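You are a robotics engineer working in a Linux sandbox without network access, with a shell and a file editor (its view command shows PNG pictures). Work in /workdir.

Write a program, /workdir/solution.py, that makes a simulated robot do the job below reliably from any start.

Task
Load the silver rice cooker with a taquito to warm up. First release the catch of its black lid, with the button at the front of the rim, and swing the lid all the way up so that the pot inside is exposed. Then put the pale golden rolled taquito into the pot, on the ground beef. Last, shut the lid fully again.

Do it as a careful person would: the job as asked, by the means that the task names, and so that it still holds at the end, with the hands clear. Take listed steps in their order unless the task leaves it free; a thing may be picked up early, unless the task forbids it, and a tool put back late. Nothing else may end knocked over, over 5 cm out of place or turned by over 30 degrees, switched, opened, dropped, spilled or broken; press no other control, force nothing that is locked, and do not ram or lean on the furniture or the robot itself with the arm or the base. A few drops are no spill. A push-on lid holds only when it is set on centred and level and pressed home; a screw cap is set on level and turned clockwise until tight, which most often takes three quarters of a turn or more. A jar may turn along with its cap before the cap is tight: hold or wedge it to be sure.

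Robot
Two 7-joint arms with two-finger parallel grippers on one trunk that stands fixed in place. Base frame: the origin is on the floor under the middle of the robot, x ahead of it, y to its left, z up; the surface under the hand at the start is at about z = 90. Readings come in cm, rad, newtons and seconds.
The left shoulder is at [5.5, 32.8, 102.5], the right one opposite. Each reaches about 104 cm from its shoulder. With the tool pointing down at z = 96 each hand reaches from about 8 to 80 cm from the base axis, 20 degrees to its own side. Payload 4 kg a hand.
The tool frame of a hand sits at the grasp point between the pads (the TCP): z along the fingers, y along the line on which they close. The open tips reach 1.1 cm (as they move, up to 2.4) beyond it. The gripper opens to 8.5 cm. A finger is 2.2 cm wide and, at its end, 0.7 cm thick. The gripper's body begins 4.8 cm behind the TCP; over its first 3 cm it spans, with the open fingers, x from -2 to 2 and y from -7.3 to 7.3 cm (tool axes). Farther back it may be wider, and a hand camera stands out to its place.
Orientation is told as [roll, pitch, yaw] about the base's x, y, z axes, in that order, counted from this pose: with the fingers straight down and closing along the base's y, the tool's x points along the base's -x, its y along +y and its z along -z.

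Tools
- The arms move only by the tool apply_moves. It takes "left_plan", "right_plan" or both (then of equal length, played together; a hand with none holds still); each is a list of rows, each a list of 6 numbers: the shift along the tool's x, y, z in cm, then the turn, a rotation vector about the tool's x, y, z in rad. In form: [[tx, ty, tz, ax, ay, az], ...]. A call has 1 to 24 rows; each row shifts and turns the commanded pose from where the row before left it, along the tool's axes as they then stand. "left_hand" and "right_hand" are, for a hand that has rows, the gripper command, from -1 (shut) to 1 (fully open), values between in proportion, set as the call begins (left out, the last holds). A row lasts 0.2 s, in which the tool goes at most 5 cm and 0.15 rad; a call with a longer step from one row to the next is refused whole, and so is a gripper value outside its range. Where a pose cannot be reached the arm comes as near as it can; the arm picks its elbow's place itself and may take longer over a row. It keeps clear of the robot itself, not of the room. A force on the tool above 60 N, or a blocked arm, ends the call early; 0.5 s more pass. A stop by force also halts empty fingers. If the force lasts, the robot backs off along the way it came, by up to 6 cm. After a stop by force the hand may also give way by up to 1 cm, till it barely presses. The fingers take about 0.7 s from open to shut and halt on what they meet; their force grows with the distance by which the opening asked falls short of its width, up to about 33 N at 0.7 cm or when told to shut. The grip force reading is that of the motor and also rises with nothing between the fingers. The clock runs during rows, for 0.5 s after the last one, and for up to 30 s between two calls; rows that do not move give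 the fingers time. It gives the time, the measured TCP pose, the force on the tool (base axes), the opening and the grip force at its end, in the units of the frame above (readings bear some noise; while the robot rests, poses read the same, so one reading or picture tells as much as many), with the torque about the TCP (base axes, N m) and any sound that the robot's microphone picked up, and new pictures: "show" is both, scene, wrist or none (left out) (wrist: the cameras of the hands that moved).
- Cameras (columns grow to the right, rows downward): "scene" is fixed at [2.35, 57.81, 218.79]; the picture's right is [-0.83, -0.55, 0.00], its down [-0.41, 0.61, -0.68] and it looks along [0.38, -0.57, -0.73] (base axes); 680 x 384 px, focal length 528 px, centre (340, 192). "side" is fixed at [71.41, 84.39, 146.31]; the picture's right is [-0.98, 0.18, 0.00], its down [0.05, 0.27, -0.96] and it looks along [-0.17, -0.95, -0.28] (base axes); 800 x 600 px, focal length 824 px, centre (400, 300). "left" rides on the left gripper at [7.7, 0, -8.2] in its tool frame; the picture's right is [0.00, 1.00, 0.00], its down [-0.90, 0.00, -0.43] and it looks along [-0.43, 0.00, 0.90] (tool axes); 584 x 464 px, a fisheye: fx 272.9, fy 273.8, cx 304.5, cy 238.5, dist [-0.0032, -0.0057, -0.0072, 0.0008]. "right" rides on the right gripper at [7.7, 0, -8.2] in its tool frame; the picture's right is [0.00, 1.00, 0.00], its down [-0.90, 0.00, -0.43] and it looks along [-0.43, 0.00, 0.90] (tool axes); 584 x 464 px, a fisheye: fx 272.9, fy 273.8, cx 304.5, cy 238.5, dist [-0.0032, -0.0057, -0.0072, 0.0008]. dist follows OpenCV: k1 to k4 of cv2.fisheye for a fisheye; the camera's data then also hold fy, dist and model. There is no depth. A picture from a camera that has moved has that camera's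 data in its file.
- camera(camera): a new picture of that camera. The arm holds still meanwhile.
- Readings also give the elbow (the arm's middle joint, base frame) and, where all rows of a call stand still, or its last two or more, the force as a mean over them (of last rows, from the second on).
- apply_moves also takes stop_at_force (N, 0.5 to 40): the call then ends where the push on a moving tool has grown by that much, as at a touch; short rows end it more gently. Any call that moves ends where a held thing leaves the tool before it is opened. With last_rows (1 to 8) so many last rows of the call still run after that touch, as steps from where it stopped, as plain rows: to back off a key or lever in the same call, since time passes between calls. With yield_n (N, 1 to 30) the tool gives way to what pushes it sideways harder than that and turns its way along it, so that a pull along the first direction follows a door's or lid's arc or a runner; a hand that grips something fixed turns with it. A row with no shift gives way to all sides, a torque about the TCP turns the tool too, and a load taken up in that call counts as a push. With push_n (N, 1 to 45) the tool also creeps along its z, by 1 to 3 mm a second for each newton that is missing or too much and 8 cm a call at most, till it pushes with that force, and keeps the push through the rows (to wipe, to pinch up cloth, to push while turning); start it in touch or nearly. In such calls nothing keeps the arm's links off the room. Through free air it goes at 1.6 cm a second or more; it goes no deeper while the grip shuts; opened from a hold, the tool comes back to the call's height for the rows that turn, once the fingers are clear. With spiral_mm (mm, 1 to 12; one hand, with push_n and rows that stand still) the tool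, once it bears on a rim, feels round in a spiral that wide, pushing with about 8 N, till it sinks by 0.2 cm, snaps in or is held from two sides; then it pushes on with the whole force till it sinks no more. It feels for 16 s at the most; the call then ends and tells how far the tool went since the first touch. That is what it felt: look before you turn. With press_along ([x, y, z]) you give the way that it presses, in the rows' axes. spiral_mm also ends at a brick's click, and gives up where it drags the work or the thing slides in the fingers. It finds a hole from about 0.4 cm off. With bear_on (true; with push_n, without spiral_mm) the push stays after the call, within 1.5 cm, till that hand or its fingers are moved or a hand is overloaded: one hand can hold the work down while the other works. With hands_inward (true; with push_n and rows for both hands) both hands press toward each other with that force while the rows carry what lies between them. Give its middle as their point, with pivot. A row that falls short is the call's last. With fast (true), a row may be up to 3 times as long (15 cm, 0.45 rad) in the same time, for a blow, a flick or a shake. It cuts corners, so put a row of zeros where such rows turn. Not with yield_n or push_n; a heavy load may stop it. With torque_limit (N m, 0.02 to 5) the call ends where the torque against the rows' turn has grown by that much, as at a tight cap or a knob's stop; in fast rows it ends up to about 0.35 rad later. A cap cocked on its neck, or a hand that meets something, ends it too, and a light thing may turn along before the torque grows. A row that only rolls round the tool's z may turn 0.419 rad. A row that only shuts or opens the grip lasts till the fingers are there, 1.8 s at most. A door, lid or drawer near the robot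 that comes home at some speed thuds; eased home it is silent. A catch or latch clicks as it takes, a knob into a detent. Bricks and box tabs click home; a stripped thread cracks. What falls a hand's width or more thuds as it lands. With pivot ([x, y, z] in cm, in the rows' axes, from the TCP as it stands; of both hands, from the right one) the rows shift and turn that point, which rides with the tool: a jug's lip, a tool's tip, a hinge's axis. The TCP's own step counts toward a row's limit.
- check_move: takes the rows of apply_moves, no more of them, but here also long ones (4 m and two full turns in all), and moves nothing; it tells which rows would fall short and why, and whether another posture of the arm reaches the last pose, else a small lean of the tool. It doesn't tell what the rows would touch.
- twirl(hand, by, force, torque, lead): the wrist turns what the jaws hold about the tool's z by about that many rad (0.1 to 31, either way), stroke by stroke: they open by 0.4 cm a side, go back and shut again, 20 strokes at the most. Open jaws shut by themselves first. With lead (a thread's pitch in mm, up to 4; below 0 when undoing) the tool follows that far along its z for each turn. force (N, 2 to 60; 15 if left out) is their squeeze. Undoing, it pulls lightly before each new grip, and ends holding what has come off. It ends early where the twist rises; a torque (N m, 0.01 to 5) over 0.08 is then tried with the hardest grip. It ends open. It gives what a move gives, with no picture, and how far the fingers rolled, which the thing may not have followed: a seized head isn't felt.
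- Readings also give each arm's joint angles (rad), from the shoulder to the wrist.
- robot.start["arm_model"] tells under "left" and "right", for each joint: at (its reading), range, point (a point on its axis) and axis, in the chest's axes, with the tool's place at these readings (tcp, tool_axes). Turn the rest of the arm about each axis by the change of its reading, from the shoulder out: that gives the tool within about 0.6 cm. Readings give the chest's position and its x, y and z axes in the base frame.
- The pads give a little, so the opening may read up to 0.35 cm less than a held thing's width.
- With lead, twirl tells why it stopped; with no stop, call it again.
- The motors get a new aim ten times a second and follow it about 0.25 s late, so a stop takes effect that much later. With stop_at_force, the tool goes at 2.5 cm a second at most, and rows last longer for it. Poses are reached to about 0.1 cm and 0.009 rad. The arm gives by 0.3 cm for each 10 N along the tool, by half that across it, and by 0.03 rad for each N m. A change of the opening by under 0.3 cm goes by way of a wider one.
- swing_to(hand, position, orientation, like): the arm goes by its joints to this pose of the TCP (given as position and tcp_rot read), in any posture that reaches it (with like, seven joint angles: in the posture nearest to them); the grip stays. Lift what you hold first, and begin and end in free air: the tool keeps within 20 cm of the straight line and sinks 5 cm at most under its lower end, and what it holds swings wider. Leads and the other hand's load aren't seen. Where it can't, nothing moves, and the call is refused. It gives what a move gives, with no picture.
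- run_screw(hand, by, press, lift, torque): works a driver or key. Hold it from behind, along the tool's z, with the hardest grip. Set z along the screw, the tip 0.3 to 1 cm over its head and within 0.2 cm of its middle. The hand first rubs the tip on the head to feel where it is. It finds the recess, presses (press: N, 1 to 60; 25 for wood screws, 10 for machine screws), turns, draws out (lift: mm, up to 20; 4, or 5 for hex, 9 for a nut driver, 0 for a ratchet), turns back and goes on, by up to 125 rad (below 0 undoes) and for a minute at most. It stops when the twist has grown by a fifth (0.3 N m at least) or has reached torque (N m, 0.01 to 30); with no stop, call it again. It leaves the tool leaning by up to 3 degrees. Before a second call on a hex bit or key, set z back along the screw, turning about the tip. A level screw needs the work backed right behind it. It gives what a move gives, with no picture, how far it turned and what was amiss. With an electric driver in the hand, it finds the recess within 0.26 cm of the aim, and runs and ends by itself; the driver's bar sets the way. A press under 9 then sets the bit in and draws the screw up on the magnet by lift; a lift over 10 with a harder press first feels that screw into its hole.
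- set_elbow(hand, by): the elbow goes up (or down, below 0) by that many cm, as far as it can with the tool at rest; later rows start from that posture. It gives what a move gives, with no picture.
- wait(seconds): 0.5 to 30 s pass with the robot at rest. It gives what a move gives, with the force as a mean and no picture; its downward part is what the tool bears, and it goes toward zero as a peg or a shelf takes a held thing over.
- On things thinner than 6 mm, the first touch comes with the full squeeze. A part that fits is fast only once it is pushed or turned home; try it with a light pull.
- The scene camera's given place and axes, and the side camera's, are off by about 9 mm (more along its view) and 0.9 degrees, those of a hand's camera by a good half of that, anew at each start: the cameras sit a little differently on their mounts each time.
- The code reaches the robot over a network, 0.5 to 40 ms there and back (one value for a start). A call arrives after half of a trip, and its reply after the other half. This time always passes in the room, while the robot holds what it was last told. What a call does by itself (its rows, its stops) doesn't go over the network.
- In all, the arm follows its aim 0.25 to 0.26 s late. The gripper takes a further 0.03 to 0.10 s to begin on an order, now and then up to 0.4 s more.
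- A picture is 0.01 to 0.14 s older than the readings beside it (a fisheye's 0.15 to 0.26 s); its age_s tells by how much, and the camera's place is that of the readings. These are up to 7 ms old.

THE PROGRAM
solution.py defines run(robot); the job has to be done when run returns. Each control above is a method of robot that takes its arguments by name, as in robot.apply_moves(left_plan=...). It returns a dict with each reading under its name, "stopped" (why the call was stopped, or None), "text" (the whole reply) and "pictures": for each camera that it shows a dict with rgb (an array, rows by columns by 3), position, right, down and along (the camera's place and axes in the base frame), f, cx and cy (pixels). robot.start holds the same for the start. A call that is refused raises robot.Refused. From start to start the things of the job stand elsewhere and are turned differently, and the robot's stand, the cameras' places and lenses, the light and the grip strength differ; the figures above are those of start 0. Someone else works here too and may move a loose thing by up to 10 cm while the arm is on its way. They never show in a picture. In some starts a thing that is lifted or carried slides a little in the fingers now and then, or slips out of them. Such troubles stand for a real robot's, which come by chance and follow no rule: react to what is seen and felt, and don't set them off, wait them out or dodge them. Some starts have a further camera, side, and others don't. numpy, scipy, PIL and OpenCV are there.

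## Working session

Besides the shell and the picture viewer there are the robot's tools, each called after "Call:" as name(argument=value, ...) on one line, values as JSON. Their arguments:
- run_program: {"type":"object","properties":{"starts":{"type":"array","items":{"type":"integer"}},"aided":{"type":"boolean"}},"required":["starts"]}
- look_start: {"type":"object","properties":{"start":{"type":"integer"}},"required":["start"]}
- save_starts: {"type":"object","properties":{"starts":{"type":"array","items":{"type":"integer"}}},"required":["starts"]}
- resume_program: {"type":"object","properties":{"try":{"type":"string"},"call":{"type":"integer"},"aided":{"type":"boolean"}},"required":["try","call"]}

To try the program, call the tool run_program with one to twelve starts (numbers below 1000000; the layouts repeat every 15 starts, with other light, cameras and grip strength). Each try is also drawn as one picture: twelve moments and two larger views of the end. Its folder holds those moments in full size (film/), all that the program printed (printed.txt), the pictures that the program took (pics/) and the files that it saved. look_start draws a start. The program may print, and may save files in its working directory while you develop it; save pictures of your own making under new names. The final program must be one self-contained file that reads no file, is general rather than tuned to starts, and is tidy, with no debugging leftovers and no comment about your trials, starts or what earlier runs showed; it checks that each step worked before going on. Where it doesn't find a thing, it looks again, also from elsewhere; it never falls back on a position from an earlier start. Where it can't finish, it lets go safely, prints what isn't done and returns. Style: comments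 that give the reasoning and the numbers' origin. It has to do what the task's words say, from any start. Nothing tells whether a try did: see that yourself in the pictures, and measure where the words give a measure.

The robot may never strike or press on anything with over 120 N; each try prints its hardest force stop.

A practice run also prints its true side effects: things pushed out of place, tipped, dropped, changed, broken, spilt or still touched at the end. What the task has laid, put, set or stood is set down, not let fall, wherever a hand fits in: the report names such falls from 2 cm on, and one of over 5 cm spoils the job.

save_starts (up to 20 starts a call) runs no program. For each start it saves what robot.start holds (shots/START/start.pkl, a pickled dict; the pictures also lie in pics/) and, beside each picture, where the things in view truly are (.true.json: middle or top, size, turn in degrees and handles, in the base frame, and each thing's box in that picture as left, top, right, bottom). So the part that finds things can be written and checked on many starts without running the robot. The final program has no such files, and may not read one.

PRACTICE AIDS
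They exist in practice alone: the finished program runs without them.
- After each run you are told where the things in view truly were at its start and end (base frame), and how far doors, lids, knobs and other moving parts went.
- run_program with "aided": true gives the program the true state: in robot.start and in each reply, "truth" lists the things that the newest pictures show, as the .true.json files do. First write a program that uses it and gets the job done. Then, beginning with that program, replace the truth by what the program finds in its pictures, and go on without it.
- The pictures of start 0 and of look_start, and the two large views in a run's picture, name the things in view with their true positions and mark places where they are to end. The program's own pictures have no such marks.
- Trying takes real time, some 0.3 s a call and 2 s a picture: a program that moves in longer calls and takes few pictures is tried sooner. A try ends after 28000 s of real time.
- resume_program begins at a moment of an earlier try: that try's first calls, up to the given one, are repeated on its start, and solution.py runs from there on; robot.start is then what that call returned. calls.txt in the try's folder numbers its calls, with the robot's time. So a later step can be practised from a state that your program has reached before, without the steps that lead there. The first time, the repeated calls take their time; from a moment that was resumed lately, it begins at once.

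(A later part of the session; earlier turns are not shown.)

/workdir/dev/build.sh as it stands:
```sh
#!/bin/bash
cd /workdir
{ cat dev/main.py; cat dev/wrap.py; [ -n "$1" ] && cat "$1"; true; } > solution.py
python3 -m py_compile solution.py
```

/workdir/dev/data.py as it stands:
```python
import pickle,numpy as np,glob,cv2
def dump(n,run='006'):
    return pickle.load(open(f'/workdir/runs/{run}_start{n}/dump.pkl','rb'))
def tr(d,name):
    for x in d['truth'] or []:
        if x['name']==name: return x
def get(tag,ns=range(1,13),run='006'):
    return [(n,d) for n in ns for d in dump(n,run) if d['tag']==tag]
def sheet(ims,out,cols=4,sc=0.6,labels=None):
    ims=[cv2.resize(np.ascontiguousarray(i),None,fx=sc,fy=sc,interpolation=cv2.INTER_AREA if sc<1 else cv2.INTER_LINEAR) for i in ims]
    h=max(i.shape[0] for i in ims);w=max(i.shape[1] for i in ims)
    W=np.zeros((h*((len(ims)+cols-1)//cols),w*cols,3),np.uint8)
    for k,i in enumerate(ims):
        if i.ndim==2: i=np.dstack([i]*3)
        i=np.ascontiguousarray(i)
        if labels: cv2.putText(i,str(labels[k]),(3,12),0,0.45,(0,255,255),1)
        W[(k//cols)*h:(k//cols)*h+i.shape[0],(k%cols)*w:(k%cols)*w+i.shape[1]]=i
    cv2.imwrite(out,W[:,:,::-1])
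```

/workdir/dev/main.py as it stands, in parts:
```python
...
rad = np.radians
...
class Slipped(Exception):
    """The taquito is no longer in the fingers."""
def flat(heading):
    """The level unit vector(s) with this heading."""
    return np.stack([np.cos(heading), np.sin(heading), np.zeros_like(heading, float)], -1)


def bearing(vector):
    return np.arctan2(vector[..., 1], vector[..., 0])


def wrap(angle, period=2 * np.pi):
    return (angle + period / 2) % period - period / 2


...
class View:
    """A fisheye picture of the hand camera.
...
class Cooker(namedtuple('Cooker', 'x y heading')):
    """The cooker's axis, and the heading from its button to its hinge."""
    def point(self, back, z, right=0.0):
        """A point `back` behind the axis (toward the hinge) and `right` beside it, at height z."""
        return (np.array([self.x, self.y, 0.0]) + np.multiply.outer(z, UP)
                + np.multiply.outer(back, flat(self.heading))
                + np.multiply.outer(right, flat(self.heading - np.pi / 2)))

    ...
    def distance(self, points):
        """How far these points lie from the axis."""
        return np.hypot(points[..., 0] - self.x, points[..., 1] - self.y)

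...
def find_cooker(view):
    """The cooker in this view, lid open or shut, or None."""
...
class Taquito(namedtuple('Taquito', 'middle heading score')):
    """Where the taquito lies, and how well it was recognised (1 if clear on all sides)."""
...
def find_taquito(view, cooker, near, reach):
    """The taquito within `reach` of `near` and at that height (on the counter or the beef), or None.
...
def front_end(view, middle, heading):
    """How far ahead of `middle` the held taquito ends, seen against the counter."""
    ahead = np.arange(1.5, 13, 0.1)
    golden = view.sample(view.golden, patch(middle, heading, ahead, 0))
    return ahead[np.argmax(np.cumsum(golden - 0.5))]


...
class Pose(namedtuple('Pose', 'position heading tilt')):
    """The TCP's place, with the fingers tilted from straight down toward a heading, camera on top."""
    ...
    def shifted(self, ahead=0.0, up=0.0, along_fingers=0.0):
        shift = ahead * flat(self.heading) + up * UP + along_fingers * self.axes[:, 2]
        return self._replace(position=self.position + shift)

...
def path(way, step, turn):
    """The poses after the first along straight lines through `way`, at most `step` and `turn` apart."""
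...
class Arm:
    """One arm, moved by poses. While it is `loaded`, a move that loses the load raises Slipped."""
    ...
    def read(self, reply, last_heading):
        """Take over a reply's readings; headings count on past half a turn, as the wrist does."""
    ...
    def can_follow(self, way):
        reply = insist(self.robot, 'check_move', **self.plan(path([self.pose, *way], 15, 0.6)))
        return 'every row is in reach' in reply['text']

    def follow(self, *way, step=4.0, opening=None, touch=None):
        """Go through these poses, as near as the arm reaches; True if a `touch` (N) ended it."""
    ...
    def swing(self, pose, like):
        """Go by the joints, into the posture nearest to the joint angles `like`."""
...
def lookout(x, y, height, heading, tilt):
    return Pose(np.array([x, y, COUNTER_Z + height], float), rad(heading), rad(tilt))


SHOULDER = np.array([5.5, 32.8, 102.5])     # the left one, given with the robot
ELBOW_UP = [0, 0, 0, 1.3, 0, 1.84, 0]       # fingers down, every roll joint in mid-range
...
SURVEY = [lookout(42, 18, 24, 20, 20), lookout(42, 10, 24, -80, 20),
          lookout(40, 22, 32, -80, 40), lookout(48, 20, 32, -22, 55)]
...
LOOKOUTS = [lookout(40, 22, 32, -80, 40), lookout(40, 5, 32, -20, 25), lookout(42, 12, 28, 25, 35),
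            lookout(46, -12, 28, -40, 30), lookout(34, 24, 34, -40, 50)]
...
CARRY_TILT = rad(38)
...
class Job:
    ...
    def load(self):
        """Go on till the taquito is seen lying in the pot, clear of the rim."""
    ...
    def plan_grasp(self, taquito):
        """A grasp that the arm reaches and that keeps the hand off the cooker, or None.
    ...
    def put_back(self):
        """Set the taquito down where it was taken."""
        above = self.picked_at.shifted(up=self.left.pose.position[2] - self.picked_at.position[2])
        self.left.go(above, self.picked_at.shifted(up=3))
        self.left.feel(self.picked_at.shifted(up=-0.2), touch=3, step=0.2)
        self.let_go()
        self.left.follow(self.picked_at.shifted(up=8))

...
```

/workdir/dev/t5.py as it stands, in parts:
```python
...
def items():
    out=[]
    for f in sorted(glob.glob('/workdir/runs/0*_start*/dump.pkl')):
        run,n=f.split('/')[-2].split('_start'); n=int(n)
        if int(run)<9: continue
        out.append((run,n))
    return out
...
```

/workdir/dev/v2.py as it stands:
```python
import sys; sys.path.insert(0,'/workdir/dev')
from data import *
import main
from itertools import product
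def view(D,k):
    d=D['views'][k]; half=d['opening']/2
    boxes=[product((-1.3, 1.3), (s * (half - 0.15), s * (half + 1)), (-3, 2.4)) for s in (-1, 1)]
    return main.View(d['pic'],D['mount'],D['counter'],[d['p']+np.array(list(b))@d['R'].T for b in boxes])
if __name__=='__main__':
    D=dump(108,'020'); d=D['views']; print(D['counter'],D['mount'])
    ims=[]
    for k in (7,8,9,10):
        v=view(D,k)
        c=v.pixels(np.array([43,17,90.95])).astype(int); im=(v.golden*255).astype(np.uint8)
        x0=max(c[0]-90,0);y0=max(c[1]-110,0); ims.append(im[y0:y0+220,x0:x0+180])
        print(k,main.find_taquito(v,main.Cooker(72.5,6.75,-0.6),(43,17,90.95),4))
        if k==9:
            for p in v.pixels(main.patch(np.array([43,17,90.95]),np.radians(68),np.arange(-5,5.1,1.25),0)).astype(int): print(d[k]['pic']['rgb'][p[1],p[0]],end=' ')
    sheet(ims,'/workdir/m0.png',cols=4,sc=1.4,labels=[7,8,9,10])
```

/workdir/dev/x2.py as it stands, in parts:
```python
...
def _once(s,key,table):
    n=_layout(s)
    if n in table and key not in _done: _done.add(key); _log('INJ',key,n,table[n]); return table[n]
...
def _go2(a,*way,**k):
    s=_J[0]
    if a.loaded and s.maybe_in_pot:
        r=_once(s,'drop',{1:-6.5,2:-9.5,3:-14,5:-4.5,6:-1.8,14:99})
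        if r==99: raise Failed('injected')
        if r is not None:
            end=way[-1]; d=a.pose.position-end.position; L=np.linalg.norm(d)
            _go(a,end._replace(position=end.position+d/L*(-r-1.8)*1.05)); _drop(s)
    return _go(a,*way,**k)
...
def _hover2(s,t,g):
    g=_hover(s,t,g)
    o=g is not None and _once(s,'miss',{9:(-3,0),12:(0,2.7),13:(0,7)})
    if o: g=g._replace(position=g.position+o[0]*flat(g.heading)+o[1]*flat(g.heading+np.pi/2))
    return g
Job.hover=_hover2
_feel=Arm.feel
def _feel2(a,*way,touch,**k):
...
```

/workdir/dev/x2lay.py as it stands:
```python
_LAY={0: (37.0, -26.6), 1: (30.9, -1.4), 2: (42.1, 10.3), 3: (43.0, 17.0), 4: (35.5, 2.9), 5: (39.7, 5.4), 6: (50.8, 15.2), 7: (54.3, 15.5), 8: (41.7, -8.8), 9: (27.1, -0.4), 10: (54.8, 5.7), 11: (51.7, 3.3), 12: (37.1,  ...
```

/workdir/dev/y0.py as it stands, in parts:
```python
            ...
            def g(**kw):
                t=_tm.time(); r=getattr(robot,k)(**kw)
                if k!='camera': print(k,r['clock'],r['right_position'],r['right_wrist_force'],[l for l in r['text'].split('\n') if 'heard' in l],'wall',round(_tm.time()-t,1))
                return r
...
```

View /workdir/m0.png

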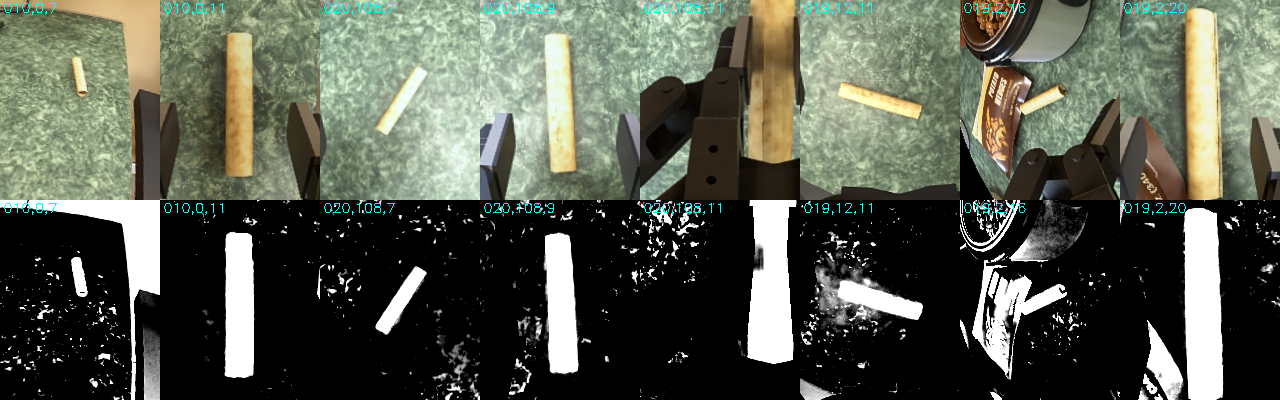

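```bash
cd /workdir; cat > dev/t6.py <<'E'
import sys,glob,time; sys.path.insert(0,'/workdir/dev')
from data import *
import main, main_v1
from itertools import product
from t5 import items
from multiprocessing import Pool
def view(m,D,k):
    d=D['views'][k]; half=d['opening']/2
    boxes=[product((-1.3, 1.3), (s * (half - 0.15), s * (half + 1)), (-3, 2.4)) for s in (-1, 1)]
    return m.View(d['pic'],D['mount'],D['counter'],[d['p']+np.array(list(b))@d['R'].T for b in boxes])
def one(a):
    run,n=a; D=dump(n,run); res=[]
    if D['mount'] is None or int(run)<14: return res
    ck=main.find_cooker(view(main,D,5))
    for k,d in enumerate(D['views']):
        if k<7: continue
        if d['opening']>8 and abs(d['p'][2]-113.3)<0.45 and ck.distance(d['p'])<14:
            o=[]
            for m in (main_v1,main):
                s=m.find_taquito(view(m,D,k),ck,ck.point(0,103.55),8.7)
                o.append(None if s is None else (round(float(ck.distance(s.ends).max()),1),round(float(s.score),2)))
            res.append(('pot',run,n,k,*o))
        if 1.5<d['opening']<2.5 and ck.distance(d['p'])>20:
            h=np.arctan2(d['R'][1,1],d['R'][0,1])+np.pi/2
            res.append(('end',run,n,k,*[round(float(m.front_end(view(m,D,k),d['p']-[0,0,1.7],h)),1) for m in (main_v1,main)]))
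        if k==7:
            t=time.process_time(); main.find_taquito(view(main,D,k),ck,(55,0,90.95),45); res.append(('time',time.process_time()-t))
    return res
if __name__=='__main__':
    with Pool(2) as p: R=[r for x in p.map(one,items()) for r in x]
    print('time max',max(r[1] for r in R if r[0]=='time'))
    print('end',[(r[4],r[5]) if r[4]!=r[5] else r[4] for r in R if r[0]=='end'])
    print('pot',[(r[1:],) if r[4]!=r[5] else r[4] for r in R if r[0]=='pot'])
E
python3 dev/t6.py
```

```text
time max 1.4285534099999992
end [6.8, 6.9, 6.8, 6.9, 6.8, 6.7, 6.9, 7.0, 6.8, 6.9, 6.7, 7.1, 7.2, 6.7, 6.8, 6.8, 6.9, 6.9, 7.1, 7.5, 6.5, 7.0, 6.8, 6.8, 7.3, 6.8, 6.9, 6.7, (5.6, 6.5), 7.2, 7.1, 7.0, 6.7, 6.8, 6.8, 7.0, 6.7]
pot [(6.1, 0.9), (5.9, 0.94), (6.2, 0.84), (6.0, 0.97), (6.1, 0.97), (6.0, 0.98), (('018', 12, 16, (6.1, 0.92), (6.1, 0.93)),), (6.0, 0.89), (5.9, 0.87), (6.2, 0.97), (6.0, 0.96), (6.1, 0.94), (6.5, 0.93), (7.1, 0.96), (('019', 1, 11, (10.7, 0.83), (10.7, 0.81)),), (('019', 1, 12, (10.6, 0.85), (10.6, 0.82)),), (('019', 1, 13, (10.4, 0.82), (10.4, 0.77)),), (('019', 1, 14, (10.2, 0.72), (10.2, 0.71)),), (10.1, 0.69), (10.1, 0.7), (6.6, 0.95), (6.0, 0.87), (6.2, 0.91), None, None, None, (5.9, 0.93), None, None, None, (5.9, 0.93), (('019', 5, 14, (9.2, 0.86), (9.1, 0.83)),), (7.2, 0.97), (('019', 7, 13, (6.0, 0.92), (6.0, 0.94)),), (6.1, 0.94), (6.0, 0.96), (6.1, 0.94), (('020', 108, 12, (6.2, 0.75), (6.8, 0.95)),), (('020', 109, 11, (5.8, 0.86), (6.0, 0.89)),), (6.1, 0.95), (('020', 111, 11, (5.9, 0.88), (5.9, 0.93)),), (6.2, 0.96), (6.2, 0.97), (6.3, 0.93), (('020', 115, 11, (6.0, 0.9), (6.1, 0.9)),), (6.0, 0.9)]
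```

Call:
save_starts(starts=[200,201,202,203,204,205,206,207,208,209,210,211,212,213,214,215,216,217,218,219])

```text
shots/200: start.pkl, pics/000_scene.true.json, pics/000_right.true.json, pics/000_left.true.json, pics/000_side.true.json
shots/201: start.pkl, pics/000_scene.true.json, pics/000_right.true.json, pics/000_left.true.json, pics/000_side.true.json
shots/202: start.pkl, pics/000_scene.true.json, pics/000_right.true.json, pics/000_left.true.json, pics/000_side.true.json
shots/203: start.pkl, pics/000_scene.true.json, pics/000_right.true.json, pics/000_left.true.json, pics/000_side.true.json
shots/204: start.pkl, pics/000_scene.true.json, pics/000_right.true.json, pics/000_left.true.json, pics/000_side.true.json
shots/205: start.pkl, pics/000_scene.true.json, pics/000_right.true.json, pics/000_left.true.json, pics/000_side.true.json
shots/206: start.pkl, pics/000_scene.true.json, pics/000_right.true.json, pics/000_left.true.json, pics/000_side.true.json
shots/207: start.pkl, pics/000_scene.true.json, pics/000_right.true.json, pics/000_left.true.json, pics/000_side.true.json
shots/208: start.pkl, pics/000_scene.true.json, pics/000_right.true.json, pics/000_left.true.json, pics/000_side.true.json
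shots/209: start.pkl, pics/000_scene.true.json, pics/000_right.true.json, pics/000_left.true.json, pics/000_side.true.json
shots/210: start.pkl, pics/000_scene.true.json, pics/000_right.true.json, pics/000_left.true.json, pics/000_side.true.json
shots/211: start.pkl, pics/000_scene.true.json, pics/000_right.true.json, pics/000_left.true.json, pics/000_side.true.json
shots/212: start.pkl, pics/000_scene.true.json, pics/000_right.true.json, pics/000_left.true.json, pics/000_side.true.json
shots/213: start.pkl, pics/000_scene.true.json, pics/000_right.true.json, pics/000_left.true.json, pics/000_side.true.json
shots/214: start.pkl, pics/000_scene.true.json, pics/000_right.true.json, pics/000_left.true.json, pics/000_side.true.json
shots/215: start.pkl, pics/000_scene.true.json, pics/000_right.true.json, pics/000_left.true.json, pics/000_side.true.json
shots/216: start.pkl, pics/000_scene.true.json, pics/000_right.true.json, pics/000_left.true.json, pics/000_side.true.json
shots/217: start.pkl, pics/000_scene.true.json, pics/000_right.true.json, pics/000_left.true.json, pics/000_side.true.json
shots/218: start.pkl, pics/000_scene.true.json, pics/000_right.true.json, pics/000_left.true.json, pics/000_side.true.json
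shots/219: start.pkl, pics/000_scene.true.json, pics/000_right.true.json, pics/000_left.true.json, pics/000_side.true.json
```

```bash
cd /workdir; cat > dev/v4.py <<'E'
import sys; sys.path.insert(0,'/workdir/dev')
from data import *
R=[]
for n in [*range(20),*range(200,220)]:
    s=pickle.load(open(f'/workdir/shots/{n}/start.pkl','rb')); im=s['pictures']['left']['rgb']
    reg=im[120:260,200:400]; c=np.median(reg,(0,1)); g=cv2.medianBlur(np.ascontiguousarray(im[100:300,150:480,1]),31)
    R.append((n,c,g.max(),im))
for key,name in ((lambda r:r[1][1],'green'),(lambda r:r[1][0]/r[1][1],'r/g'),(lambda r:r[1][2]/r[1][1],'b/g'),(lambda r:r[2],'glare')):
    S=sorted(R,key=key); print(name,[(r[0],round(float(key(r)),2)) for r in S[:4]+S[-4:]])
S=sorted(R[20:],key=lambda r:r[1][1]); T=sorted(R[20:],key=lambda r:r[1][0]/r[1][2]); pick=[S[0],S[1],S[-2],S[-1],T[0],T[1],T[-2],T[-1]]
sheet([r[3] for r in pick],'/workdir/m0.png',cols=4,sc=0.5,labels=[r[0] for r in pick])
E
python3 dev/v4.py
```

```text
green [(16, 108.0), (218, 110.0), (219, 110.0), (205, 116.0), (11, 159.0), (214, 162.0), (14, 165.0), (217, 166.0)]
r/g [(201, 0.82), (5, 0.83), (6, 0.84), (3, 0.84), (218, 0.93), (213, 0.94), (18, 0.94), (200, 0.95)]
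b/g [(208, 0.77), (200, 0.77), (4, 0.8), (213, 0.8), (212, 0.88), (204, 0.89), (15, 0.89), (11, 0.89)]
glare [(218, 153.0), (16, 163.0), (209, 164.0), (215, 165.0), (14, 253.0), (214, 253.0), (11, 255.0), (202, 255.0)]
```

View /workdir/m0.png

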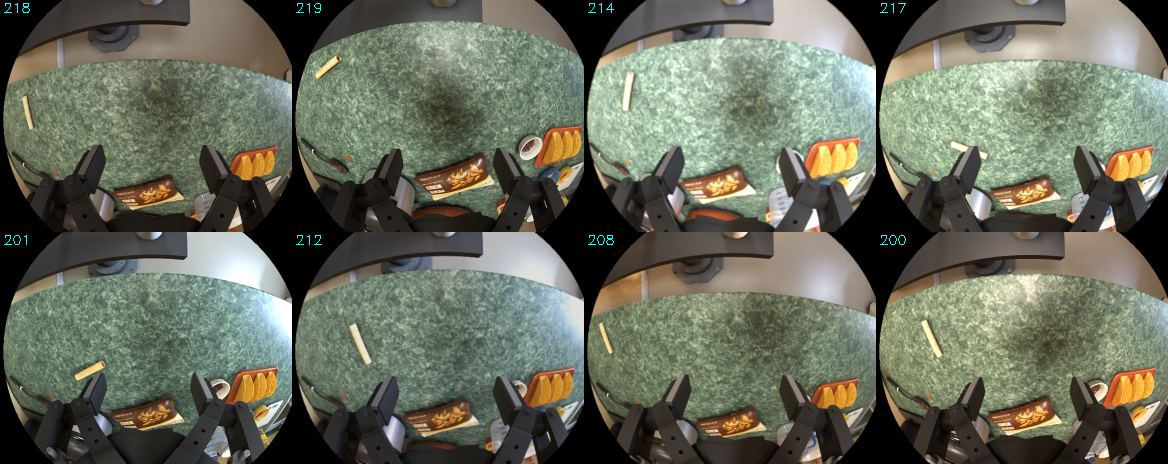

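```bash
cd /workdir; cat > dev/y2.py <<'E'

_LAY={0: (37.0, -26.6,-80,77.6,1.7), 1: (30.9, -1.4,-47,72.6,6.7), 2: (42.1, 10.3,13,77.6,6.7), 3: (43.0, 17.0,68,72.6,6.7), 4: (35.5, 2.9,152,77.6,1.7), 6: (50.8, 15.2,117,77.6,6.7), 7: (54.3, 15.5,70,82.6,6.7), 9: (27.1, -0.4,106,72.6,11.7), 10: (54.8, 5.7,19,82.6,1.7), 12: (37.1,11.7,0,72.6,11.7), 13: (39.5, -12.6,0,82.6,6.7)}
def run(robot):
    job=Job(robot); rng=np.random.default_rng(1)
    job.right.swing(lookout(36.3, -32.9, 32, 0, 0), ELBOW_UP); job.left.swing(lookout(36.3, 32.9, 32, 0, 0), ELBOW_UP)
    for p in SURVEY+LOOKOUTS[:1]: job.left.follow(p)
    n=0; flips=0; out=[]
    for k,(x,y,h,cx,cy) in _LAY.items():
        job.cooker=Cooker(cx,cy,rad(-34.8))
        for a in range(0,360,45):
            for hd in (rad(h),*rng.uniform(0,np.pi,2)):
                m=np.array([x,y,90.95])+10*flat(rad(a))
                if m[0]<cx-51: continue
                g=job.plan_grasp(Taquito(m,hd,1)); n+=1
                if g is None: out.append((k,int(m[0]),int(m[1]),int(np.degrees(hd))%180,int(job.cooker.distance(m))))
                else: flips+=abs(wrap(g.heading-bearing(m-SHOULDER)))>rad(100)
    print(n,'flips',flips,'none',len(out),out)
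E
cat dev/main.py dev/y2.py > solution.py
```

```text
(no output)
```

Call:
run_program(starts=[5], aided=true)

```text
start 5: the program ran to its end; ended at 32 s after 310 calls; force stops 0; side effects: none; picture: runs/025_start5/film.png
truly, at the start (base frame, cm): rice cooker lid middle [77.6, 6.7, 108.1], turned to 1.2 degrees (shut 0.0, open 91.0); taquito middle [39.7, 5.4, 90.9], turned 17.0 degrees; black air fryer plug middle [54.0, -53.8, 106.2], turned -180.0 degrees; cooking spoon middle [65.5, -26.5, 91.5], turned 68.0 degrees; small bowl middle [57.0, 54.5, 92.0], turned -90.0 degrees; lid release button middle [68.5, 13.0, 102.8], slid to -0.0 (shut 0.0, open 0.4); potato wedge bag middle [70.8, 32.1, 92.0]
truly, at the end (base frame, cm): rice cooker lid middle [77.6, 6.7, 108.1], turned to 1.2 degrees (shut 0.0, open 91.0); taquito middle [39.7, 5.4, 90.9], turned 17.0 degrees; black air fryer plug middle [54.0, -53.8, 106.2], turned -180.0 degrees; lid release button middle [68.5, 13.0, 102.8], slid to -0.0 (shut 0.0, open 0.4); cooking spoon middle [65.5, -26.5, 91.5], turned 68.0 degrees; potato wedge bag middle [70.8, 32.1, 92.0]
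truly, parts that move: rice cooker lid turns from 0 (shut) to 91 (open) degrees: 1.2 at the start, 1.2 to 1.2 on the way, 1.2 at the end; lid release button slides from 0 (shut) to 4 (open) mm: -0 at the start, -0 to -0 on the way, -0 at the end; orange air fryer heat dial turns from 0 (shut) to 240 (open) degrees: 0 at the start, 0 to 0 on the way, 0 at the end; orange air fryer timer dial turns from 0 (shut) to 240 (open) degrees: 0 at the start, 0 to 0 on the way, 0 at the end
246 flips 3 none 0 []
```

```bash
cd /workdir; python3 - <<'E'
s=open('dev/x2.py').read()
s=s.replace("{1:-6.5,2:-9.5,3:-14,5:-4.5,6:-1.8,14:99}","{6:-6.5,5:-4.5,2:-3.5}")
s=s.replace("{9:(-3,0),12:(0,2.7),13:(0,7)}","{10:(-3,0),4:(3,0),13:(0,2.7)}")
s=s[:s.index("_feel=Arm.feel")]
s+='''
_carry=Job.carry_to_pot
def _carry2(s):
    to=_once(s,'relocate',{9:(24,8),7:(63.5,5)})
    if to:
        for h in ([105,120,90,135] if to[0]<40 else [-20]):
            p=Pose(np.array([*to,s.picked_at.position[2]]),rad(h),CARRY_TILT)
            if s.left.can_follow([p.shifted(up=6),p]):
                s.picked_at=p; s.put_back(); raise Slipped('relocated')
    return _carry(s)
Job.carry_to_pot=_carry2
'''
open('dev/x3.py','w').write(s)
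E
dev/build.sh dev/x3.py
```

```text
(no output)
```

Call:
run_program(starts=[200,201,205,208,212,214,217,218,219], aided=true)

```text
start 200: the program ran to its end; ended at 115 s after 81 calls; force stops 0; side effects: none; picture: runs/026_start200/film.png
truly, at the start (base frame, cm): rice cooker lid middle [77.6, 6.7, 108.1], turned to 1.2 degrees (shut 0.0, open 91.0); taquito middle [39.7, 5.4, 90.9], turned 17.0 degrees; black air fryer plug middle [54.0, -53.8, 106.2], turned -180.0 degrees; cooking spoon middle [65.5, -26.5, 91.5], turned 68.0 degrees; small bowl middle [57.0, 54.5, 92.0], turned -90.0 degrees; lid release button middle [68.5, 13.0, 102.8], slid to -0.0 (shut 0.0, open 0.4); packet drawer middle [44.6, -33.9, 74.2], slid to 0.0 (shut 0.0, open 34.0); potato wedge bag middle [70.8, 32.1, 92.0]; black air fryer heat dial middle [91.1, -31.8, 114.9], turned to 0.0 degrees (shut 0.0, open 240.0); cook button middle [71.0, -2.1, 96.3], slid to -0.0 (shut 0.0, open 0.2); warm button middle [74.3, -3.7, 96.3], slid to -0.0 (shut 0.0, open 0.2); black air fryer timer dial middle [91.1, -41.8, 114.9], turned to 0.0 degrees (shut 0.0, open 240.0); black air fryer cord middle [83.6, -53.2, 91.7]
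truly, at the end (base frame, cm): rice cooker lid middle [77.6, 6.7, 108.1], turned to 1.2 degrees (shut 0.0, open 91.0); taquito middle [76.8, 7.2, 103.2], turned -34.0 degrees; lid release button middle [68.5, 13.0, 102.8], slid to -0.0 (shut 0.0, open 0.4); potato wedge bag middle [70.8, 32.1, 92.0]; rice cooker middle [78.0, 6.4, 98.2], turned -124.0 degrees; orange air fryer heat dial middle [87.4, 30.8, 116.7], turned to 0.0 degrees (shut 0.0, open 240.0); orange air fryer timer dial middle [90.3, 18.4, 116.7], turned to 0.0 degrees (shut 0.0, open 240.0); orange air fryer basket middle [97.5, 26.6, 100.2], turned -77.0 degrees; small bowl middle [57.0, 54.5, 92.0], turned -90.0 degrees; cooking spoon middle [65.5, -26.5, 91.5], turned 68.0 degrees; black air fryer heat dial middle [91.1, -31.8, 114.9], turned to 0.0 degrees (shut 0.0, open 240.0)
truly, parts that move: rice cooker lid turns from 0 (shut) to 91 (open) degrees: 1.2 at the start, -0 to 91 on the way, 1.2 at the end; lid release button slides from 0 (shut) to 4 (open) mm: -0 at the start, -0 to 3 on the way, -0 at the end; packet drawer slides from 0 (shut) to 340 (open) mm: 0 at the start, 0 to 0 on the way, 0 at the end; black air fryer heat dial turns from 0 (shut) to 240 (open) degrees: 0 at the start, 0 to 0 on the way, 0 at the end; cook button slides from 0 (shut) to 2 (open) mm: -0 at the start, -0 to -0 on the way, -0 at the end; warm button slides from 0 (shut) to 2 (open) mm: -0 at the start, -0 to -0 on the way, -0 at the end; black air fryer timer dial turns from 0 (shut) to 240 (open) degrees: 0 at the start, 0 to 0 on the way, 0 at the end; orange air fryer heat dial turns from 0 (shut) to 240 (open) degrees: 0 at the start, 0 to 0 on the way, 0 at the end
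Looking for it again: the taquito slipped out of the fingers.
Done: the taquito was laid on the beef and the lid is shut.

start 201: the program ran to its end; ended at 114 s after 81 calls; force stops 0; side effects: none; picture: runs/026_start201/film.png
truly, at the start (base frame, cm): rice cooker lid middle [77.6, 6.7, 108.1], turned to 1.2 degrees (shut 0.0, open 91.0); taquito middle [50.8, 15.2, 90.9], turned 117.0 degrees; black air fryer plug middle [54.0, -53.8, 106.2], turned -180.0 degrees; cooking spoon middle [65.5, -26.5, 91.5], turned 68.0 degrees; small bowl middle [57.0, 54.5, 92.0], turned -90.0 degrees; lid release button middle [68.5, 13.0, 102.8], slid to -0.0 (shut 0.0, open 0.4); potato wedge bag middle [70.8, 32.1, 92.0]
truly, at the end (base frame, cm): rice cooker lid middle [77.6, 6.7, 108.1], turned to 1.2 degrees (shut 0.0, open 91.0); taquito middle [77.1, 7.1, 103.2], turned 143.0 degrees; lid release button middle [68.5, 13.0, 102.8], slid to -0.0 (shut 0.0, open 0.4); potato wedge bag middle [70.8, 32.1, 92.0]; cook button middle [71.0, -2.1, 96.3], slid to -0.0 (shut 0.0, open 0.2); rice cooker middle [78.0, 6.4, 98.2], turned -124.0 degrees; orange air fryer heat dial middle [87.4, 30.8, 116.7], turned to 0.0 degrees (shut 0.0, open 240.0); orange air fryer timer dial middle [90.3, 18.4, 116.7], turned to 0.0 degrees (shut 0.0, open 240.0); small bowl middle [57.0, 54.5, 92.0], turned -90.0 degrees; orange air fryer basket middle [97.5, 26.6, 100.2], turned -77.0 degrees; cooking spoon middle [65.5, -26.5, 91.5], turned 68.0 degrees; black air fryer heat dial middle [91.1, -31.8, 114.9], turned to 0.0 degrees (shut 0.0, open 240.0)
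truly, parts that move: rice cooker lid turns from 0 (shut) to 91 (open) degrees: 1.2 at the start, -0 to 91 on the way, 1.2 at the end; lid release button slides from 0 (shut) to 4 (open) mm: -0 at the start, -0 to 3 on the way, -0 at the end; cook button slides from 0 (shut) to 2 (open) mm: -0 at the start, -0 to -0 on the way, -0 at the end; warm button slides from 0 (shut) to 2 (open) mm: -0 at the start, -0 to -0 on the way, -0 at the end; orange air fryer heat dial turns from 0 (shut) to 240 (open) degrees: 0 at the start, 0 to 0 on the way, 0 at the end; orange air fryer timer dial turns from 0 (shut) to 240 (open) degrees: 0 at the start, 0 to 0 on the way, 0 at the end; black air fryer heat dial turns from 0 (shut) to 240 (open) degrees: 0 at the start, 0 to 0 on the way, 0 at the end; black air fryer timer dial turns from 0 (shut) to 240 (open) degrees: 0 at the start, 0 to 0 on the way, 0 at the end
Looking for it again: the taquito slipped out of the fingers.
Done: the taquito was laid on the beef and the lid is shut.

start 205: the program ran to its end; ended at 132 s after 94 calls; force stops 0; side effects: none; picture: runs/026_start205/film.png
truly, at the start (base frame, cm): rice cooker lid middle [82.6, 1.7, 108.1], turned to 1.2 degrees (shut 0.0, open 91.0); taquito middle [54.8, 5.7, 90.9], turned -161.0 degrees; black air fryer plug middle [59.0, -58.8, 106.2], turned -180.0 degrees; small bowl middle [62.0, 49.5, 92.0], turned -90.0 degrees; cooking spoon middle [70.5, -31.5, 91.5], turned 68.0 degrees; potato wedge bag middle [75.8, 27.1, 92.0]; taco shell middle [65.2, 62.3, 93.2], turned 4.0 degrees
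truly, at the end (base frame, cm): rice cooker lid middle [82.6, 1.7, 108.1], turned to 1.2 degrees (shut 0.0, open 91.0); taquito middle [82.1, 1.7, 103.5], turned 145.0 degrees; lid release button middle [73.5, 8.0, 102.8], slid to -0.0 (shut 0.0, open 0.4); potato wedge bag middle [75.8, 27.1, 92.0]; cook button middle [76.0, -7.1, 96.3], slid to -0.0 (shut 0.0, open 0.2); rice cooker middle [83.0, 1.4, 98.2], turned -124.0 degrees; orange air fryer heat dial middle [92.4, 25.8, 116.7], turned to 0.0 degrees (shut 0.0, open 240.0); orange air fryer timer dial middle [95.3, 13.4, 116.7], turned to 0.0 degrees (shut 0.0, open 240.0); small bowl middle [62.0, 49.5, 92.0], turned -90.0 degrees; orange air fryer basket middle [102.5, 21.6, 100.2], turned -77.0 degrees; cooking spoon middle [70.5, -31.5, 91.5], turned 68.0 degrees; black air fryer heat dial middle [96.1, -36.8, 114.9], turned to 0.0 degrees (shut 0.0, open 240.0)
truly, parts that move: rice cooker lid turns from 0 (shut) to 91 (open) degrees: 1.2 at the start, -0 to 91 on the way, 1.2 at the end; lid release button slides from 0 (shut) to 4 (open) mm: -0 at the start, -0 to 3.1 on the way, -0 at the end; cook button slides from 0 (shut) to 2 (open) mm: -0 at the start, -0 to -0 on the way, -0 at the end; orange air fryer heat dial turns from 0 (shut) to 240 (open) degrees: 0 at the start, 0 to 0 on the way, 0 at the end; orange air fryer timer dial turns from 0 (shut) to 240 (open) degrees: 0 at the start, 0 to 0 on the way, 0 at the end; warm button slides from 0 (shut) to 2 (open) mm: -0 at the start, -0 to -0 on the way, -0 at the end; black air fryer heat dial turns from 0 (shut) to 240 (open) degrees: 0 at the start, 0 to 0 on the way, 0 at the end; black air fryer timer dial turns from 0 (shut) to 240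 (open) degrees: 0 at the start, 0 to 0 on the way, 0 at the end
Looking for it again: the taquito sat badly in the fingers.
Done: the taquito was laid on the beef and the lid is shut.

start 208: the program ran to its end; ended at 126 s after 83 calls; force stops 0; side effects: none; picture: runs/026_start208/film.png
truly, at the start (base frame, cm): rice cooker lid middle [82.6, 6.7, 108.1], turned to 1.2 degrees (shut 0.0, open 91.0); taquito middle [39.5, -12.6, 90.9], turned -168.0 degrees; black air fryer plug middle [59.0, -53.8, 106.2], turned -180.0 degrees; cooking spoon middle [70.5, -26.5, 91.5], turned 68.0 degrees; small bowl middle [62.0, 54.5, 92.0], turned -90.0 degrees; lid release button middle [73.5, 13.0, 102.8], slid to -0.0 (shut 0.0, open 0.4); potato wedge bag middle [75.8, 32.1, 92.0]
truly, at the end (base frame, cm): rice cooker lid middle [82.6, 6.7, 108.1], turned to 1.2 degrees (shut 0.0, open 91.0); taquito middle [82.2, 6.7, 103.4], turned 146.0 degrees; lid release button middle [73.5, 13.0, 102.8], slid to -0.0 (shut 0.0, open 0.4); potato wedge bag middle [75.8, 32.1, 92.0]; cook button middle [76.0, -2.1, 96.3], slid to -0.0 (shut 0.0, open 0.2); rice cooker middle [83.0, 6.4, 98.2], turned -124.0 degrees; orange air fryer heat dial middle [92.4, 30.8, 116.7], turned to 0.0 degrees (shut 0.0, open 240.0); orange air fryer timer dial middle [95.3, 18.4, 116.7], turned to 0.0 degrees (shut 0.0, open 240.0); orange air fryer basket middle [102.5, 26.6, 100.2], turned -77.0 degrees; small bowl middle [62.0, 54.5, 92.0], turned -90.0 degrees; cooking spoon middle [70.5, -26.5, 91.5], turned 68.0 degrees; black air fryer heat dial middle [96.1, -31.8, 114.9], turned to 0.0 degrees (shut 0.0, open 240.0)
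truly, parts that move: rice cooker lid turns from 0 (shut) to 91 (open) degrees: 1.2 at the start, -0 to 91 on the way, 1.2 at the end; lid release button slides from 0 (shut) to 4 (open) mm: -0 at the start, -0 to 3 on the way, -0 at the end; cook button slides from 0 (shut) to 2 (open) mm: -0 at the start, -0 to -0 on the way, -0 at the end; warm button slides from 0 (shut) to 2 (open) mm: -0 at the start, -0 to -0 on the way, -0 at the end; orange air fryer heat dial turns from 0 (shut) to 240 (open) degrees: 0 at the start, 0 to 0 on the way, 0 at the end; orange air fryer timer dial turns from 0 (shut) to 240 (open) degrees: 0 at the start, 0 to 0 on the way, 0 at the end; black air fryer heat dial turns from 0 (shut) to 240 (open) degrees: 0 at the start, 0 to 0 on the way, 0 at the end; black air fryer timer dial turns from 0 (shut) to 240 (open) degrees: 0 at the start, 0 to 0 on the way, 0 at the end
Done: the taquito was laid on the beef and the lid is shut.

start 212: the program ran to its end; ended at 140 s after 100 calls; force stops 0; side effects: none; picture: runs/026_start212/film.png
truly, at the start (base frame, cm): rice cooker lid middle [77.6, 6.7, 108.1], turned to 1.2 degrees (shut 0.0, open 91.0); taquito middle [42.1, 10.3, 90.9], turned 13.0 degrees; black air fryer plug middle [54.0, -53.8, 106.2], turned -180.0 degrees; cooking spoon middle [65.5, -26.5, 91.5], turned 68.0 degrees; small bowl middle [57.0, 54.5, 92.0], turned -90.0 degrees; lid release button middle [68.5, 13.0, 102.8], slid to -0.0 (shut 0.0, open 0.4); packet drawer middle [44.6, -33.9, 74.2], slid to 0.0 (shut 0.0, open 34.0); potato wedge bag middle [70.8, 32.1, 92.0]
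truly, at the end (base frame, cm): rice cooker lid middle [77.6, 6.7, 108.1], turned to 1.2 degrees (shut 0.0, open 91.0); taquito middle [76.9, 6.8, 103.2], turned -33.0 degrees; lid release button middle [68.5, 13.0, 102.8], slid to -0.0 (shut 0.0, open 0.4); potato wedge bag middle [70.8, 32.1, 92.0]; rice cooker middle [78.0, 6.4, 98.2], turned -124.0 degrees; orange air fryer heat dial middle [87.4, 30.8, 116.7], turned to 0.0 degrees (shut 0.0, open 240.0); orange air fryer timer dial middle [90.3, 18.4, 116.7], turned to 0.0 degrees (shut 0.0, open 240.0); orange air fryer basket middle [97.5, 26.6, 100.2], turned -77.0 degrees; small bowl middle [57.0, 54.5, 92.0], turned -90.0 degrees; cooking spoon middle [65.5, -26.5, 91.5], turned 68.0 degrees; black air fryer heat dial middle [91.1, -31.8, 114.9], turned to 0.0 degrees (shut 0.0, open 240.0); linen drawer middle [44.6, 8.4, 74.2], slid to 0.0 (shut 0.0, open 34.0)
truly, parts that move: rice cooker lid turns from 0 (shut) to 91 (open) degrees: 1.2 at the start, -0 to 91 on the way, 1.2 at the end; lid release button slides from 0 (shut) to 4 (open) mm: -0 at the start, -0 to 3 on the way, -0 at the end; packet drawer slides from 0 (shut) to 340 (open) mm: 0 at the start, 0 to 0 on the way, 0 at the end; linen drawer slides from 0 (shut) to 340 (open) mm: 0 at the start, 0 to 0 on the way, 0 at the end; cook button slides from 0 (shut) to 2 (open) mm: -0 at the start, -0 to -0 on the way, -0 at the end; warm button slides from 0 (shut) to 2 (open) mm: -0 at the start, -0 to -0 on the way, -0 at the end; orange air fryer heat dial turns from 0 (shut) to 240 (open) degrees: 0 at the start, 0 to 0 on the way, 0 at the end; orange air fryer timer dial turns from 0 (shut) to 240 (open) degrees: 0 at the start, 0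 to 0 on the way, 0 at the end
Looking for it again: the taquito slipped out of the fingers.
Looking for it again: the taquito slipped out of the fingers.
Done: the taquito was laid on the beef and the lid is shut.

start 214: the program ran to its end; ended at 135 s after 94 calls; force stops 0; side effects: none; picture: runs/026_start214/film.png
truly, at the start (base frame, cm): rice cooker lid middle [77.6, 1.7, 108.1], turned to 1.2 degrees (shut 0.0, open 91.0); taquito middle [35.5, 2.9, 90.9], turned 152.0 degrees; inner pot middle [77.5, 1.8, 99.8], turned -124.0 degrees; black air fryer plug middle [54.0, -58.8, 106.2], turned -180.0 degrees; small bowl middle [57.0, 49.5, 92.0], turned -90.0 degrees; cooking spoon middle [65.5, -31.5, 91.5], turned 68.0 degrees; packet drawer middle [44.6, -38.9, 74.2], slid to 0.0 (shut 0.0, open 34.0); potato wedge bag middle [70.8, 27.1, 92.0]; lid release button middle [68.5, 8.0, 102.8], slid to -0.0 (shut 0.0, open 0.4); taco shell middle [60.2, 62.3, 93.2], turned 4.0 degrees
truly, at the end (base frame, cm): rice cooker lid middle [77.6, 1.7, 108.1], turned to 1.2 degrees (shut 0.0, open 91.0); taquito middle [76.9, 1.7, 103.5], turned 145.0 degrees; inner pot middle [77.5, 1.8, 99.8], turned -124.0 degrees; lid release button middle [68.5, 8.0, 102.8], slid to -0.0 (shut 0.0, open 0.4); potato wedge bag middle [70.8, 27.1, 92.0]; cook button middle [71.0, -7.1, 96.3], slid to -0.0 (shut 0.0, open 0.2); rice cooker middle [78.0, 1.4, 98.2], turned -124.0 degrees; orange air fryer heat dial middle [87.4, 25.8, 116.7], turned to 0.0 degrees (shut 0.0, open 240.0); orange air fryer timer dial middle [90.3, 13.4, 116.7], turned to 0.0 degrees (shut 0.0, open 240.0); orange air fryer basket middle [97.5, 21.6, 100.2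], turned -77.0 degrees; small bowl middle [57.0, 49.5, 92.0], turned -90.0 degrees; cooking spoon middle [65.5, -31.5, 91.5], turned 68.0 degrees; black air fryer heat dial middle [91.1, -36.8, 114.9], turned to 0.0 degrees (shut 0.0, open 240.0); linen drawer middle [44.6, 3.4, 74.2], slid to 0.0 (shut 0.0, open 34.0)
truly, parts that move: rice cooker lid turns from 0 (shut) to 91 (open) degrees: 1.2 at the start, -0 to 91 on the way, 1.2 at the end; packet drawer slides from 0 (shut) to 340 (open) mm: 0 at the start, 0 to 0 on the way, 0 at the end; lid release button slides from 0 (shut) to 4 (open) mm: -0 at the start, -0 to 2.9 on the way, -0 at the end; linen drawer slides from 0 (shut) to 340 (open) mm: 0 at the start, 0 to 0 on the way, 0 at the end; cook button slides from 0 (shut) to 2 (open) mm: -0 at the start, -0 to -0 on the way, -0 at the end; orange air fryer heat dial turns from 0 (shut) to 240 (open) degrees: 0 at the start, 0 to 0 on the way, 0 at the end; orange air fryer timer dial turns from 0 (shut) to 240 (open) degrees: 0 at the start, 0 to 0 on the way, 0 at the end; warm button slides from 0 (shut) to 2 (open) mm: -0 at the start, -0 to -0 on the way, -0 at the end
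Looking for it again: the taquito sat badly in the fingers.
Done: the taquito was laid on the beef and the lid is shut.

start 217: the program ran to its end; ended at 140 s after 95 calls; force stops 0; side effects: none; picture: runs/026_start217/film.png
truly, at the start (base frame, cm): rice cooker lid middle [82.6, 6.7, 108.1], turned to 1.2 degrees (shut 0.0, open 91.0); taquito middle [54.3, 15.5, 90.9], turned 70.0 degrees; black air fryer plug middle [59.0, -53.8, 106.2], turned -180.0 degrees; cooking spoon middle [70.5, -26.5, 91.5], turned 68.0 degrees; small bowl middle [62.0, 54.5, 92.0], turned -90.0 degrees; packet drawer middle [49.6, -33.9, 74.2], slid to 0.0 (shut 0.0, open 34.0); lid release button middle [73.5, 13.0, 102.8], slid to -0.0 (shut 0.0, open 0.4); potato wedge bag middle [75.8, 32.1, 92.0]
truly, at the end (base frame, cm): rice cooker lid middle [82.6, 6.7, 108.1], turned to 1.2 degrees (shut 0.0, open 91.0); taquito middle [82.0, 6.7, 103.4], turned -35.0 degrees; lid release button middle [73.5, 13.0, 102.8], slid to -0.0 (shut 0.0, open 0.4); potato wedge bag middle [75.8, 32.1, 92.0]; cook button middle [76.0, -2.1, 96.3], slid to -0.0 (shut 0.0, open 0.2); rice cooker middle [83.0, 6.4, 98.2], turned -124.0 degrees; orange air fryer heat dial middle [92.4, 30.8, 116.7], turned to 0.0 degrees (shut 0.0, open 240.0); orange air fryer timer dial middle [95.3, 18.4, 116.7], turned to 0.0 degrees (shut 0.0, open 240.0); cooking spoon middle [70.5, -26.5, 91.5], turned 68.0 degrees; orange air fryer basket middle [102.5, 26.6, 100.2], turned -77.0 degrees; small bowl middle [62.0, 54.5, 92.0], turned -90.0 degrees; black air fryer heat dial middle [96.1, -31.8, 114.9], turned to 0.0 degrees (shut 0.0, open 240.0)
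truly, parts that move: rice cooker lid turns from 0 (shut) to 91 (open) degrees: 1.2 at the start, -0 to 91 on the way, 1.2 at the end; packet drawer slides from 0 (shut) to 340 (open) mm: 0 at the start, 0 to 0 on the way, 0 at the end; lid release button slides from 0 (shut) to 4 (open) mm: -0 at the start, -0 to 3 on the way, -0 at the end; cook button slides from 0 (shut) to 2 (open) mm: -0 at the start, -0 to -0 on the way, -0 at the end; warm button slides from 0 (shut) to 2 (open) mm: -0 at the start, -0 to -0 on the way, -0 at the end; orange air fryer heat dial turns from 0 (shut) to 240 (open) degrees: 0 at the start, 0 to 0 on the way, 0 at the end; orange air fryer timer dial turns from 0 (shut) to 240 (open) degrees: 0 at the start, 0 to 0 on the way, 0 at the end; black air fryer heat dial turns from 0 (shut) to 240 (open) degrees: 0 at the start, 0 to 0 on the way, 0 at the end
Looking for it again: relocated.
Done: the taquito was laid on the beef and the lid is shut.

start 218: the program ran to its end; ended at 108 s after 71 calls; force stops 0; side effects: none; picture: runs/026_start218/film.png
truly, at the start (base frame, cm): rice cooker lid middle [82.6, 6.7, 108.1], turned to 1.2 degrees (shut 0.0, open 91.0); taquito middle [41.7, -8.8, 90.9], turned -6.0 degrees; black air fryer plug middle [59.0, -53.8, 106.2], turned -180.0 degrees; cooking spoon middle [70.5, -26.5, 91.5], turned 68.0 degrees; small bowl middle [62.0, 54.5, 92.0], turned -90.0 degrees; lid release button middle [73.5, 13.0, 102.8], slid to -0.0 (shut 0.0, open 0.4); potato wedge bag middle [75.8, 32.1, 92.0]
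truly, at the end (base frame, cm): rice cooker lid middle [82.6, 6.7, 108.1], turned to 1.2 degrees (shut 0.0, open 91.0); taquito middle [82.0, 6.7, 103.5], turned -35.0 degrees; lid release button middle [73.5, 13.0, 102.8], slid to -0.0 (shut 0.0, open 0.4); potato wedge bag middle [75.8, 32.1, 92.0]; rice cooker middle [83.0, 6.4, 98.2], turned -124.0 degrees; orange air fryer heat dial middle [92.4, 30.8, 116.7], turned to 0.0 degrees (shut 0.0, open 240.0); orange air fryer timer dial middle [95.3, 18.4, 116.7], turned to 0.0 degrees (shut 0.0, open 240.0); small bowl middle [62.0, 54.5, 92.0], turned -90.0 degrees; orange air fryer basket middle [102.5, 26.6, 100.2], turned -77.0 degrees; cooking spoon middle [70.5, -26.5, 91.5], turned 68.0 degrees; black air fryer heat dial middle [96.1, -31.8, 114.9], turned to 0.0 degrees (shut 0.0, open 240.0)
truly, parts that move: rice cooker lid turns from 0 (shut) to 91 (open) degrees: 1.2 at the start, -0 to 91 on the way, 1.2 at the end; lid release button slides from 0 (shut) to 4 (open) mm: -0 at the start, -0 to 3 on the way, -0 at the end; cook button slides from 0 (shut) to 2 (open) mm: -0 at the start, -0 to -0 on the way, -0 at the end; warm button slides from 0 (shut) to 2 (open) mm: -0 at the start, -0 to -0 on the way, -0 at the end; orange air fryer heat dial turns from 0 (shut) to 240 (open) degrees: 0 at the start, 0 to 0 on the way, 0 at the end; orange air fryer timer dial turns from 0 (shut) to 240 (open) degrees: 0 at the start, 0 to 0 on the way, 0 at the end; black air fryer heat dial turns from 0 (shut) to 240 (open) degrees: 0 at the start, 0 to 0 on the way, 0 at the end; black air fryer timer dial turns from 0 (shut) to 240 (open) degrees: 0 at the start, 0 to 0 on the way, 0 at the end
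Done: the taquito was laid on the beef and the lid is shut.

start 219: the program ran to its end; ended at 145 s after 97 calls; force stops 0; side effects: none; picture: runs/026_start219/film.png
truly, at the start (base frame, cm): rice cooker lid middle [72.6, 11.7, 108.1], turned to 1.2 degrees (shut 0.0, open 91.0); taquito middle [27.1, -0.4, 90.9], turned 106.0 degrees; black air fryer plug middle [49.0, -48.8, 106.2], turned -180.0 degrees; cooking spoon middle [60.5, -21.5, 91.5], turned 68.0 degrees; lid release button middle [63.5, 18.0, 102.8], slid to -0.0 (shut 0.0, open 0.4); potato wedge bag middle [65.8, 37.1, 92.0]; small bowl middle [52.0, 59.5, 92.0], turned -90.0 degrees; rice cooker middle [73.0, 11.4, 98.2], turned -124.0 degrees
truly, at the end (base frame, cm): rice cooker lid middle [72.6, 11.7, 108.1], turned to 1.2 degrees (shut 0.0, open 91.0); taquito middle [71.9, 11.7, 103.5], turned -34.0 degrees; lid release button middle [63.5, 18.0, 102.8], slid to -0.0 (shut 0.0, open 0.4); potato wedge bag middle [65.8, 37.1, 92.0]; rice cooker middle [73.0, 11.4, 98.2], turned -124.0 degrees; orange air fryer heat dial middle [82.4, 35.8, 116.7], turned to 0.0 degrees (shut 0.0, open 240.0); orange air fryer timer dial middle [85.3, 23.4, 116.7], turned to 0.0 degrees (shut 0.0, open 240.0); small bowl middle [52.0, 59.5, 92.0], turned -90.0 degrees; orange air fryer basket middle [92.5, 31.6, 100.2], turned -77.0 degrees; cooking spoon middle [60.5, -21.5, 91.5], turned 68.0 degrees; black air fryer heat dial middle [86.1, -26.8, 114.9], turned to 0.0 degrees (shut 0.0, open 240.0)
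truly, parts that move: rice cooker lid turns from 0 (shut) to 91 (open) degrees: 1.2 at the start, -0 to 91 on the way, 1.2 at the end; lid release button slides from 0 (shut) to 4 (open) mm: -0 at the start, -0 to 3.1 on the way, -0 at the end; orange air fryer timer dial turns from 0 (shut) to 240 (open) degrees: 0 at the start, 0 to 0 on the way, 0 at the end; orange air fryer heat dial turns from 0 (shut) to 240 (open) degrees: 0 at the start, 0 to 0 on the way, 0 at the end; cook button slides from 0 (shut) to 2 (open) mm: -0 at the start, -0 to -0 on the way, -0 at the end; warm button slides from 0 (shut) to 2 (open) mm: -0 at the start, -0 to -0 on the way, -0 at the end; black air fryer heat dial turns from 0 (shut) to 240 (open) degrees: 0 at the start, 0 to 0 on the way, 0 at the end; black air fryer timer dial turns from 0 (shut) to 240 (open) degrees: 0 at the start, 0 to 0 on the way, 0 at the end
Looking for it again: relocated.
Done: the taquito was laid on the beef and the lid is shut.
```

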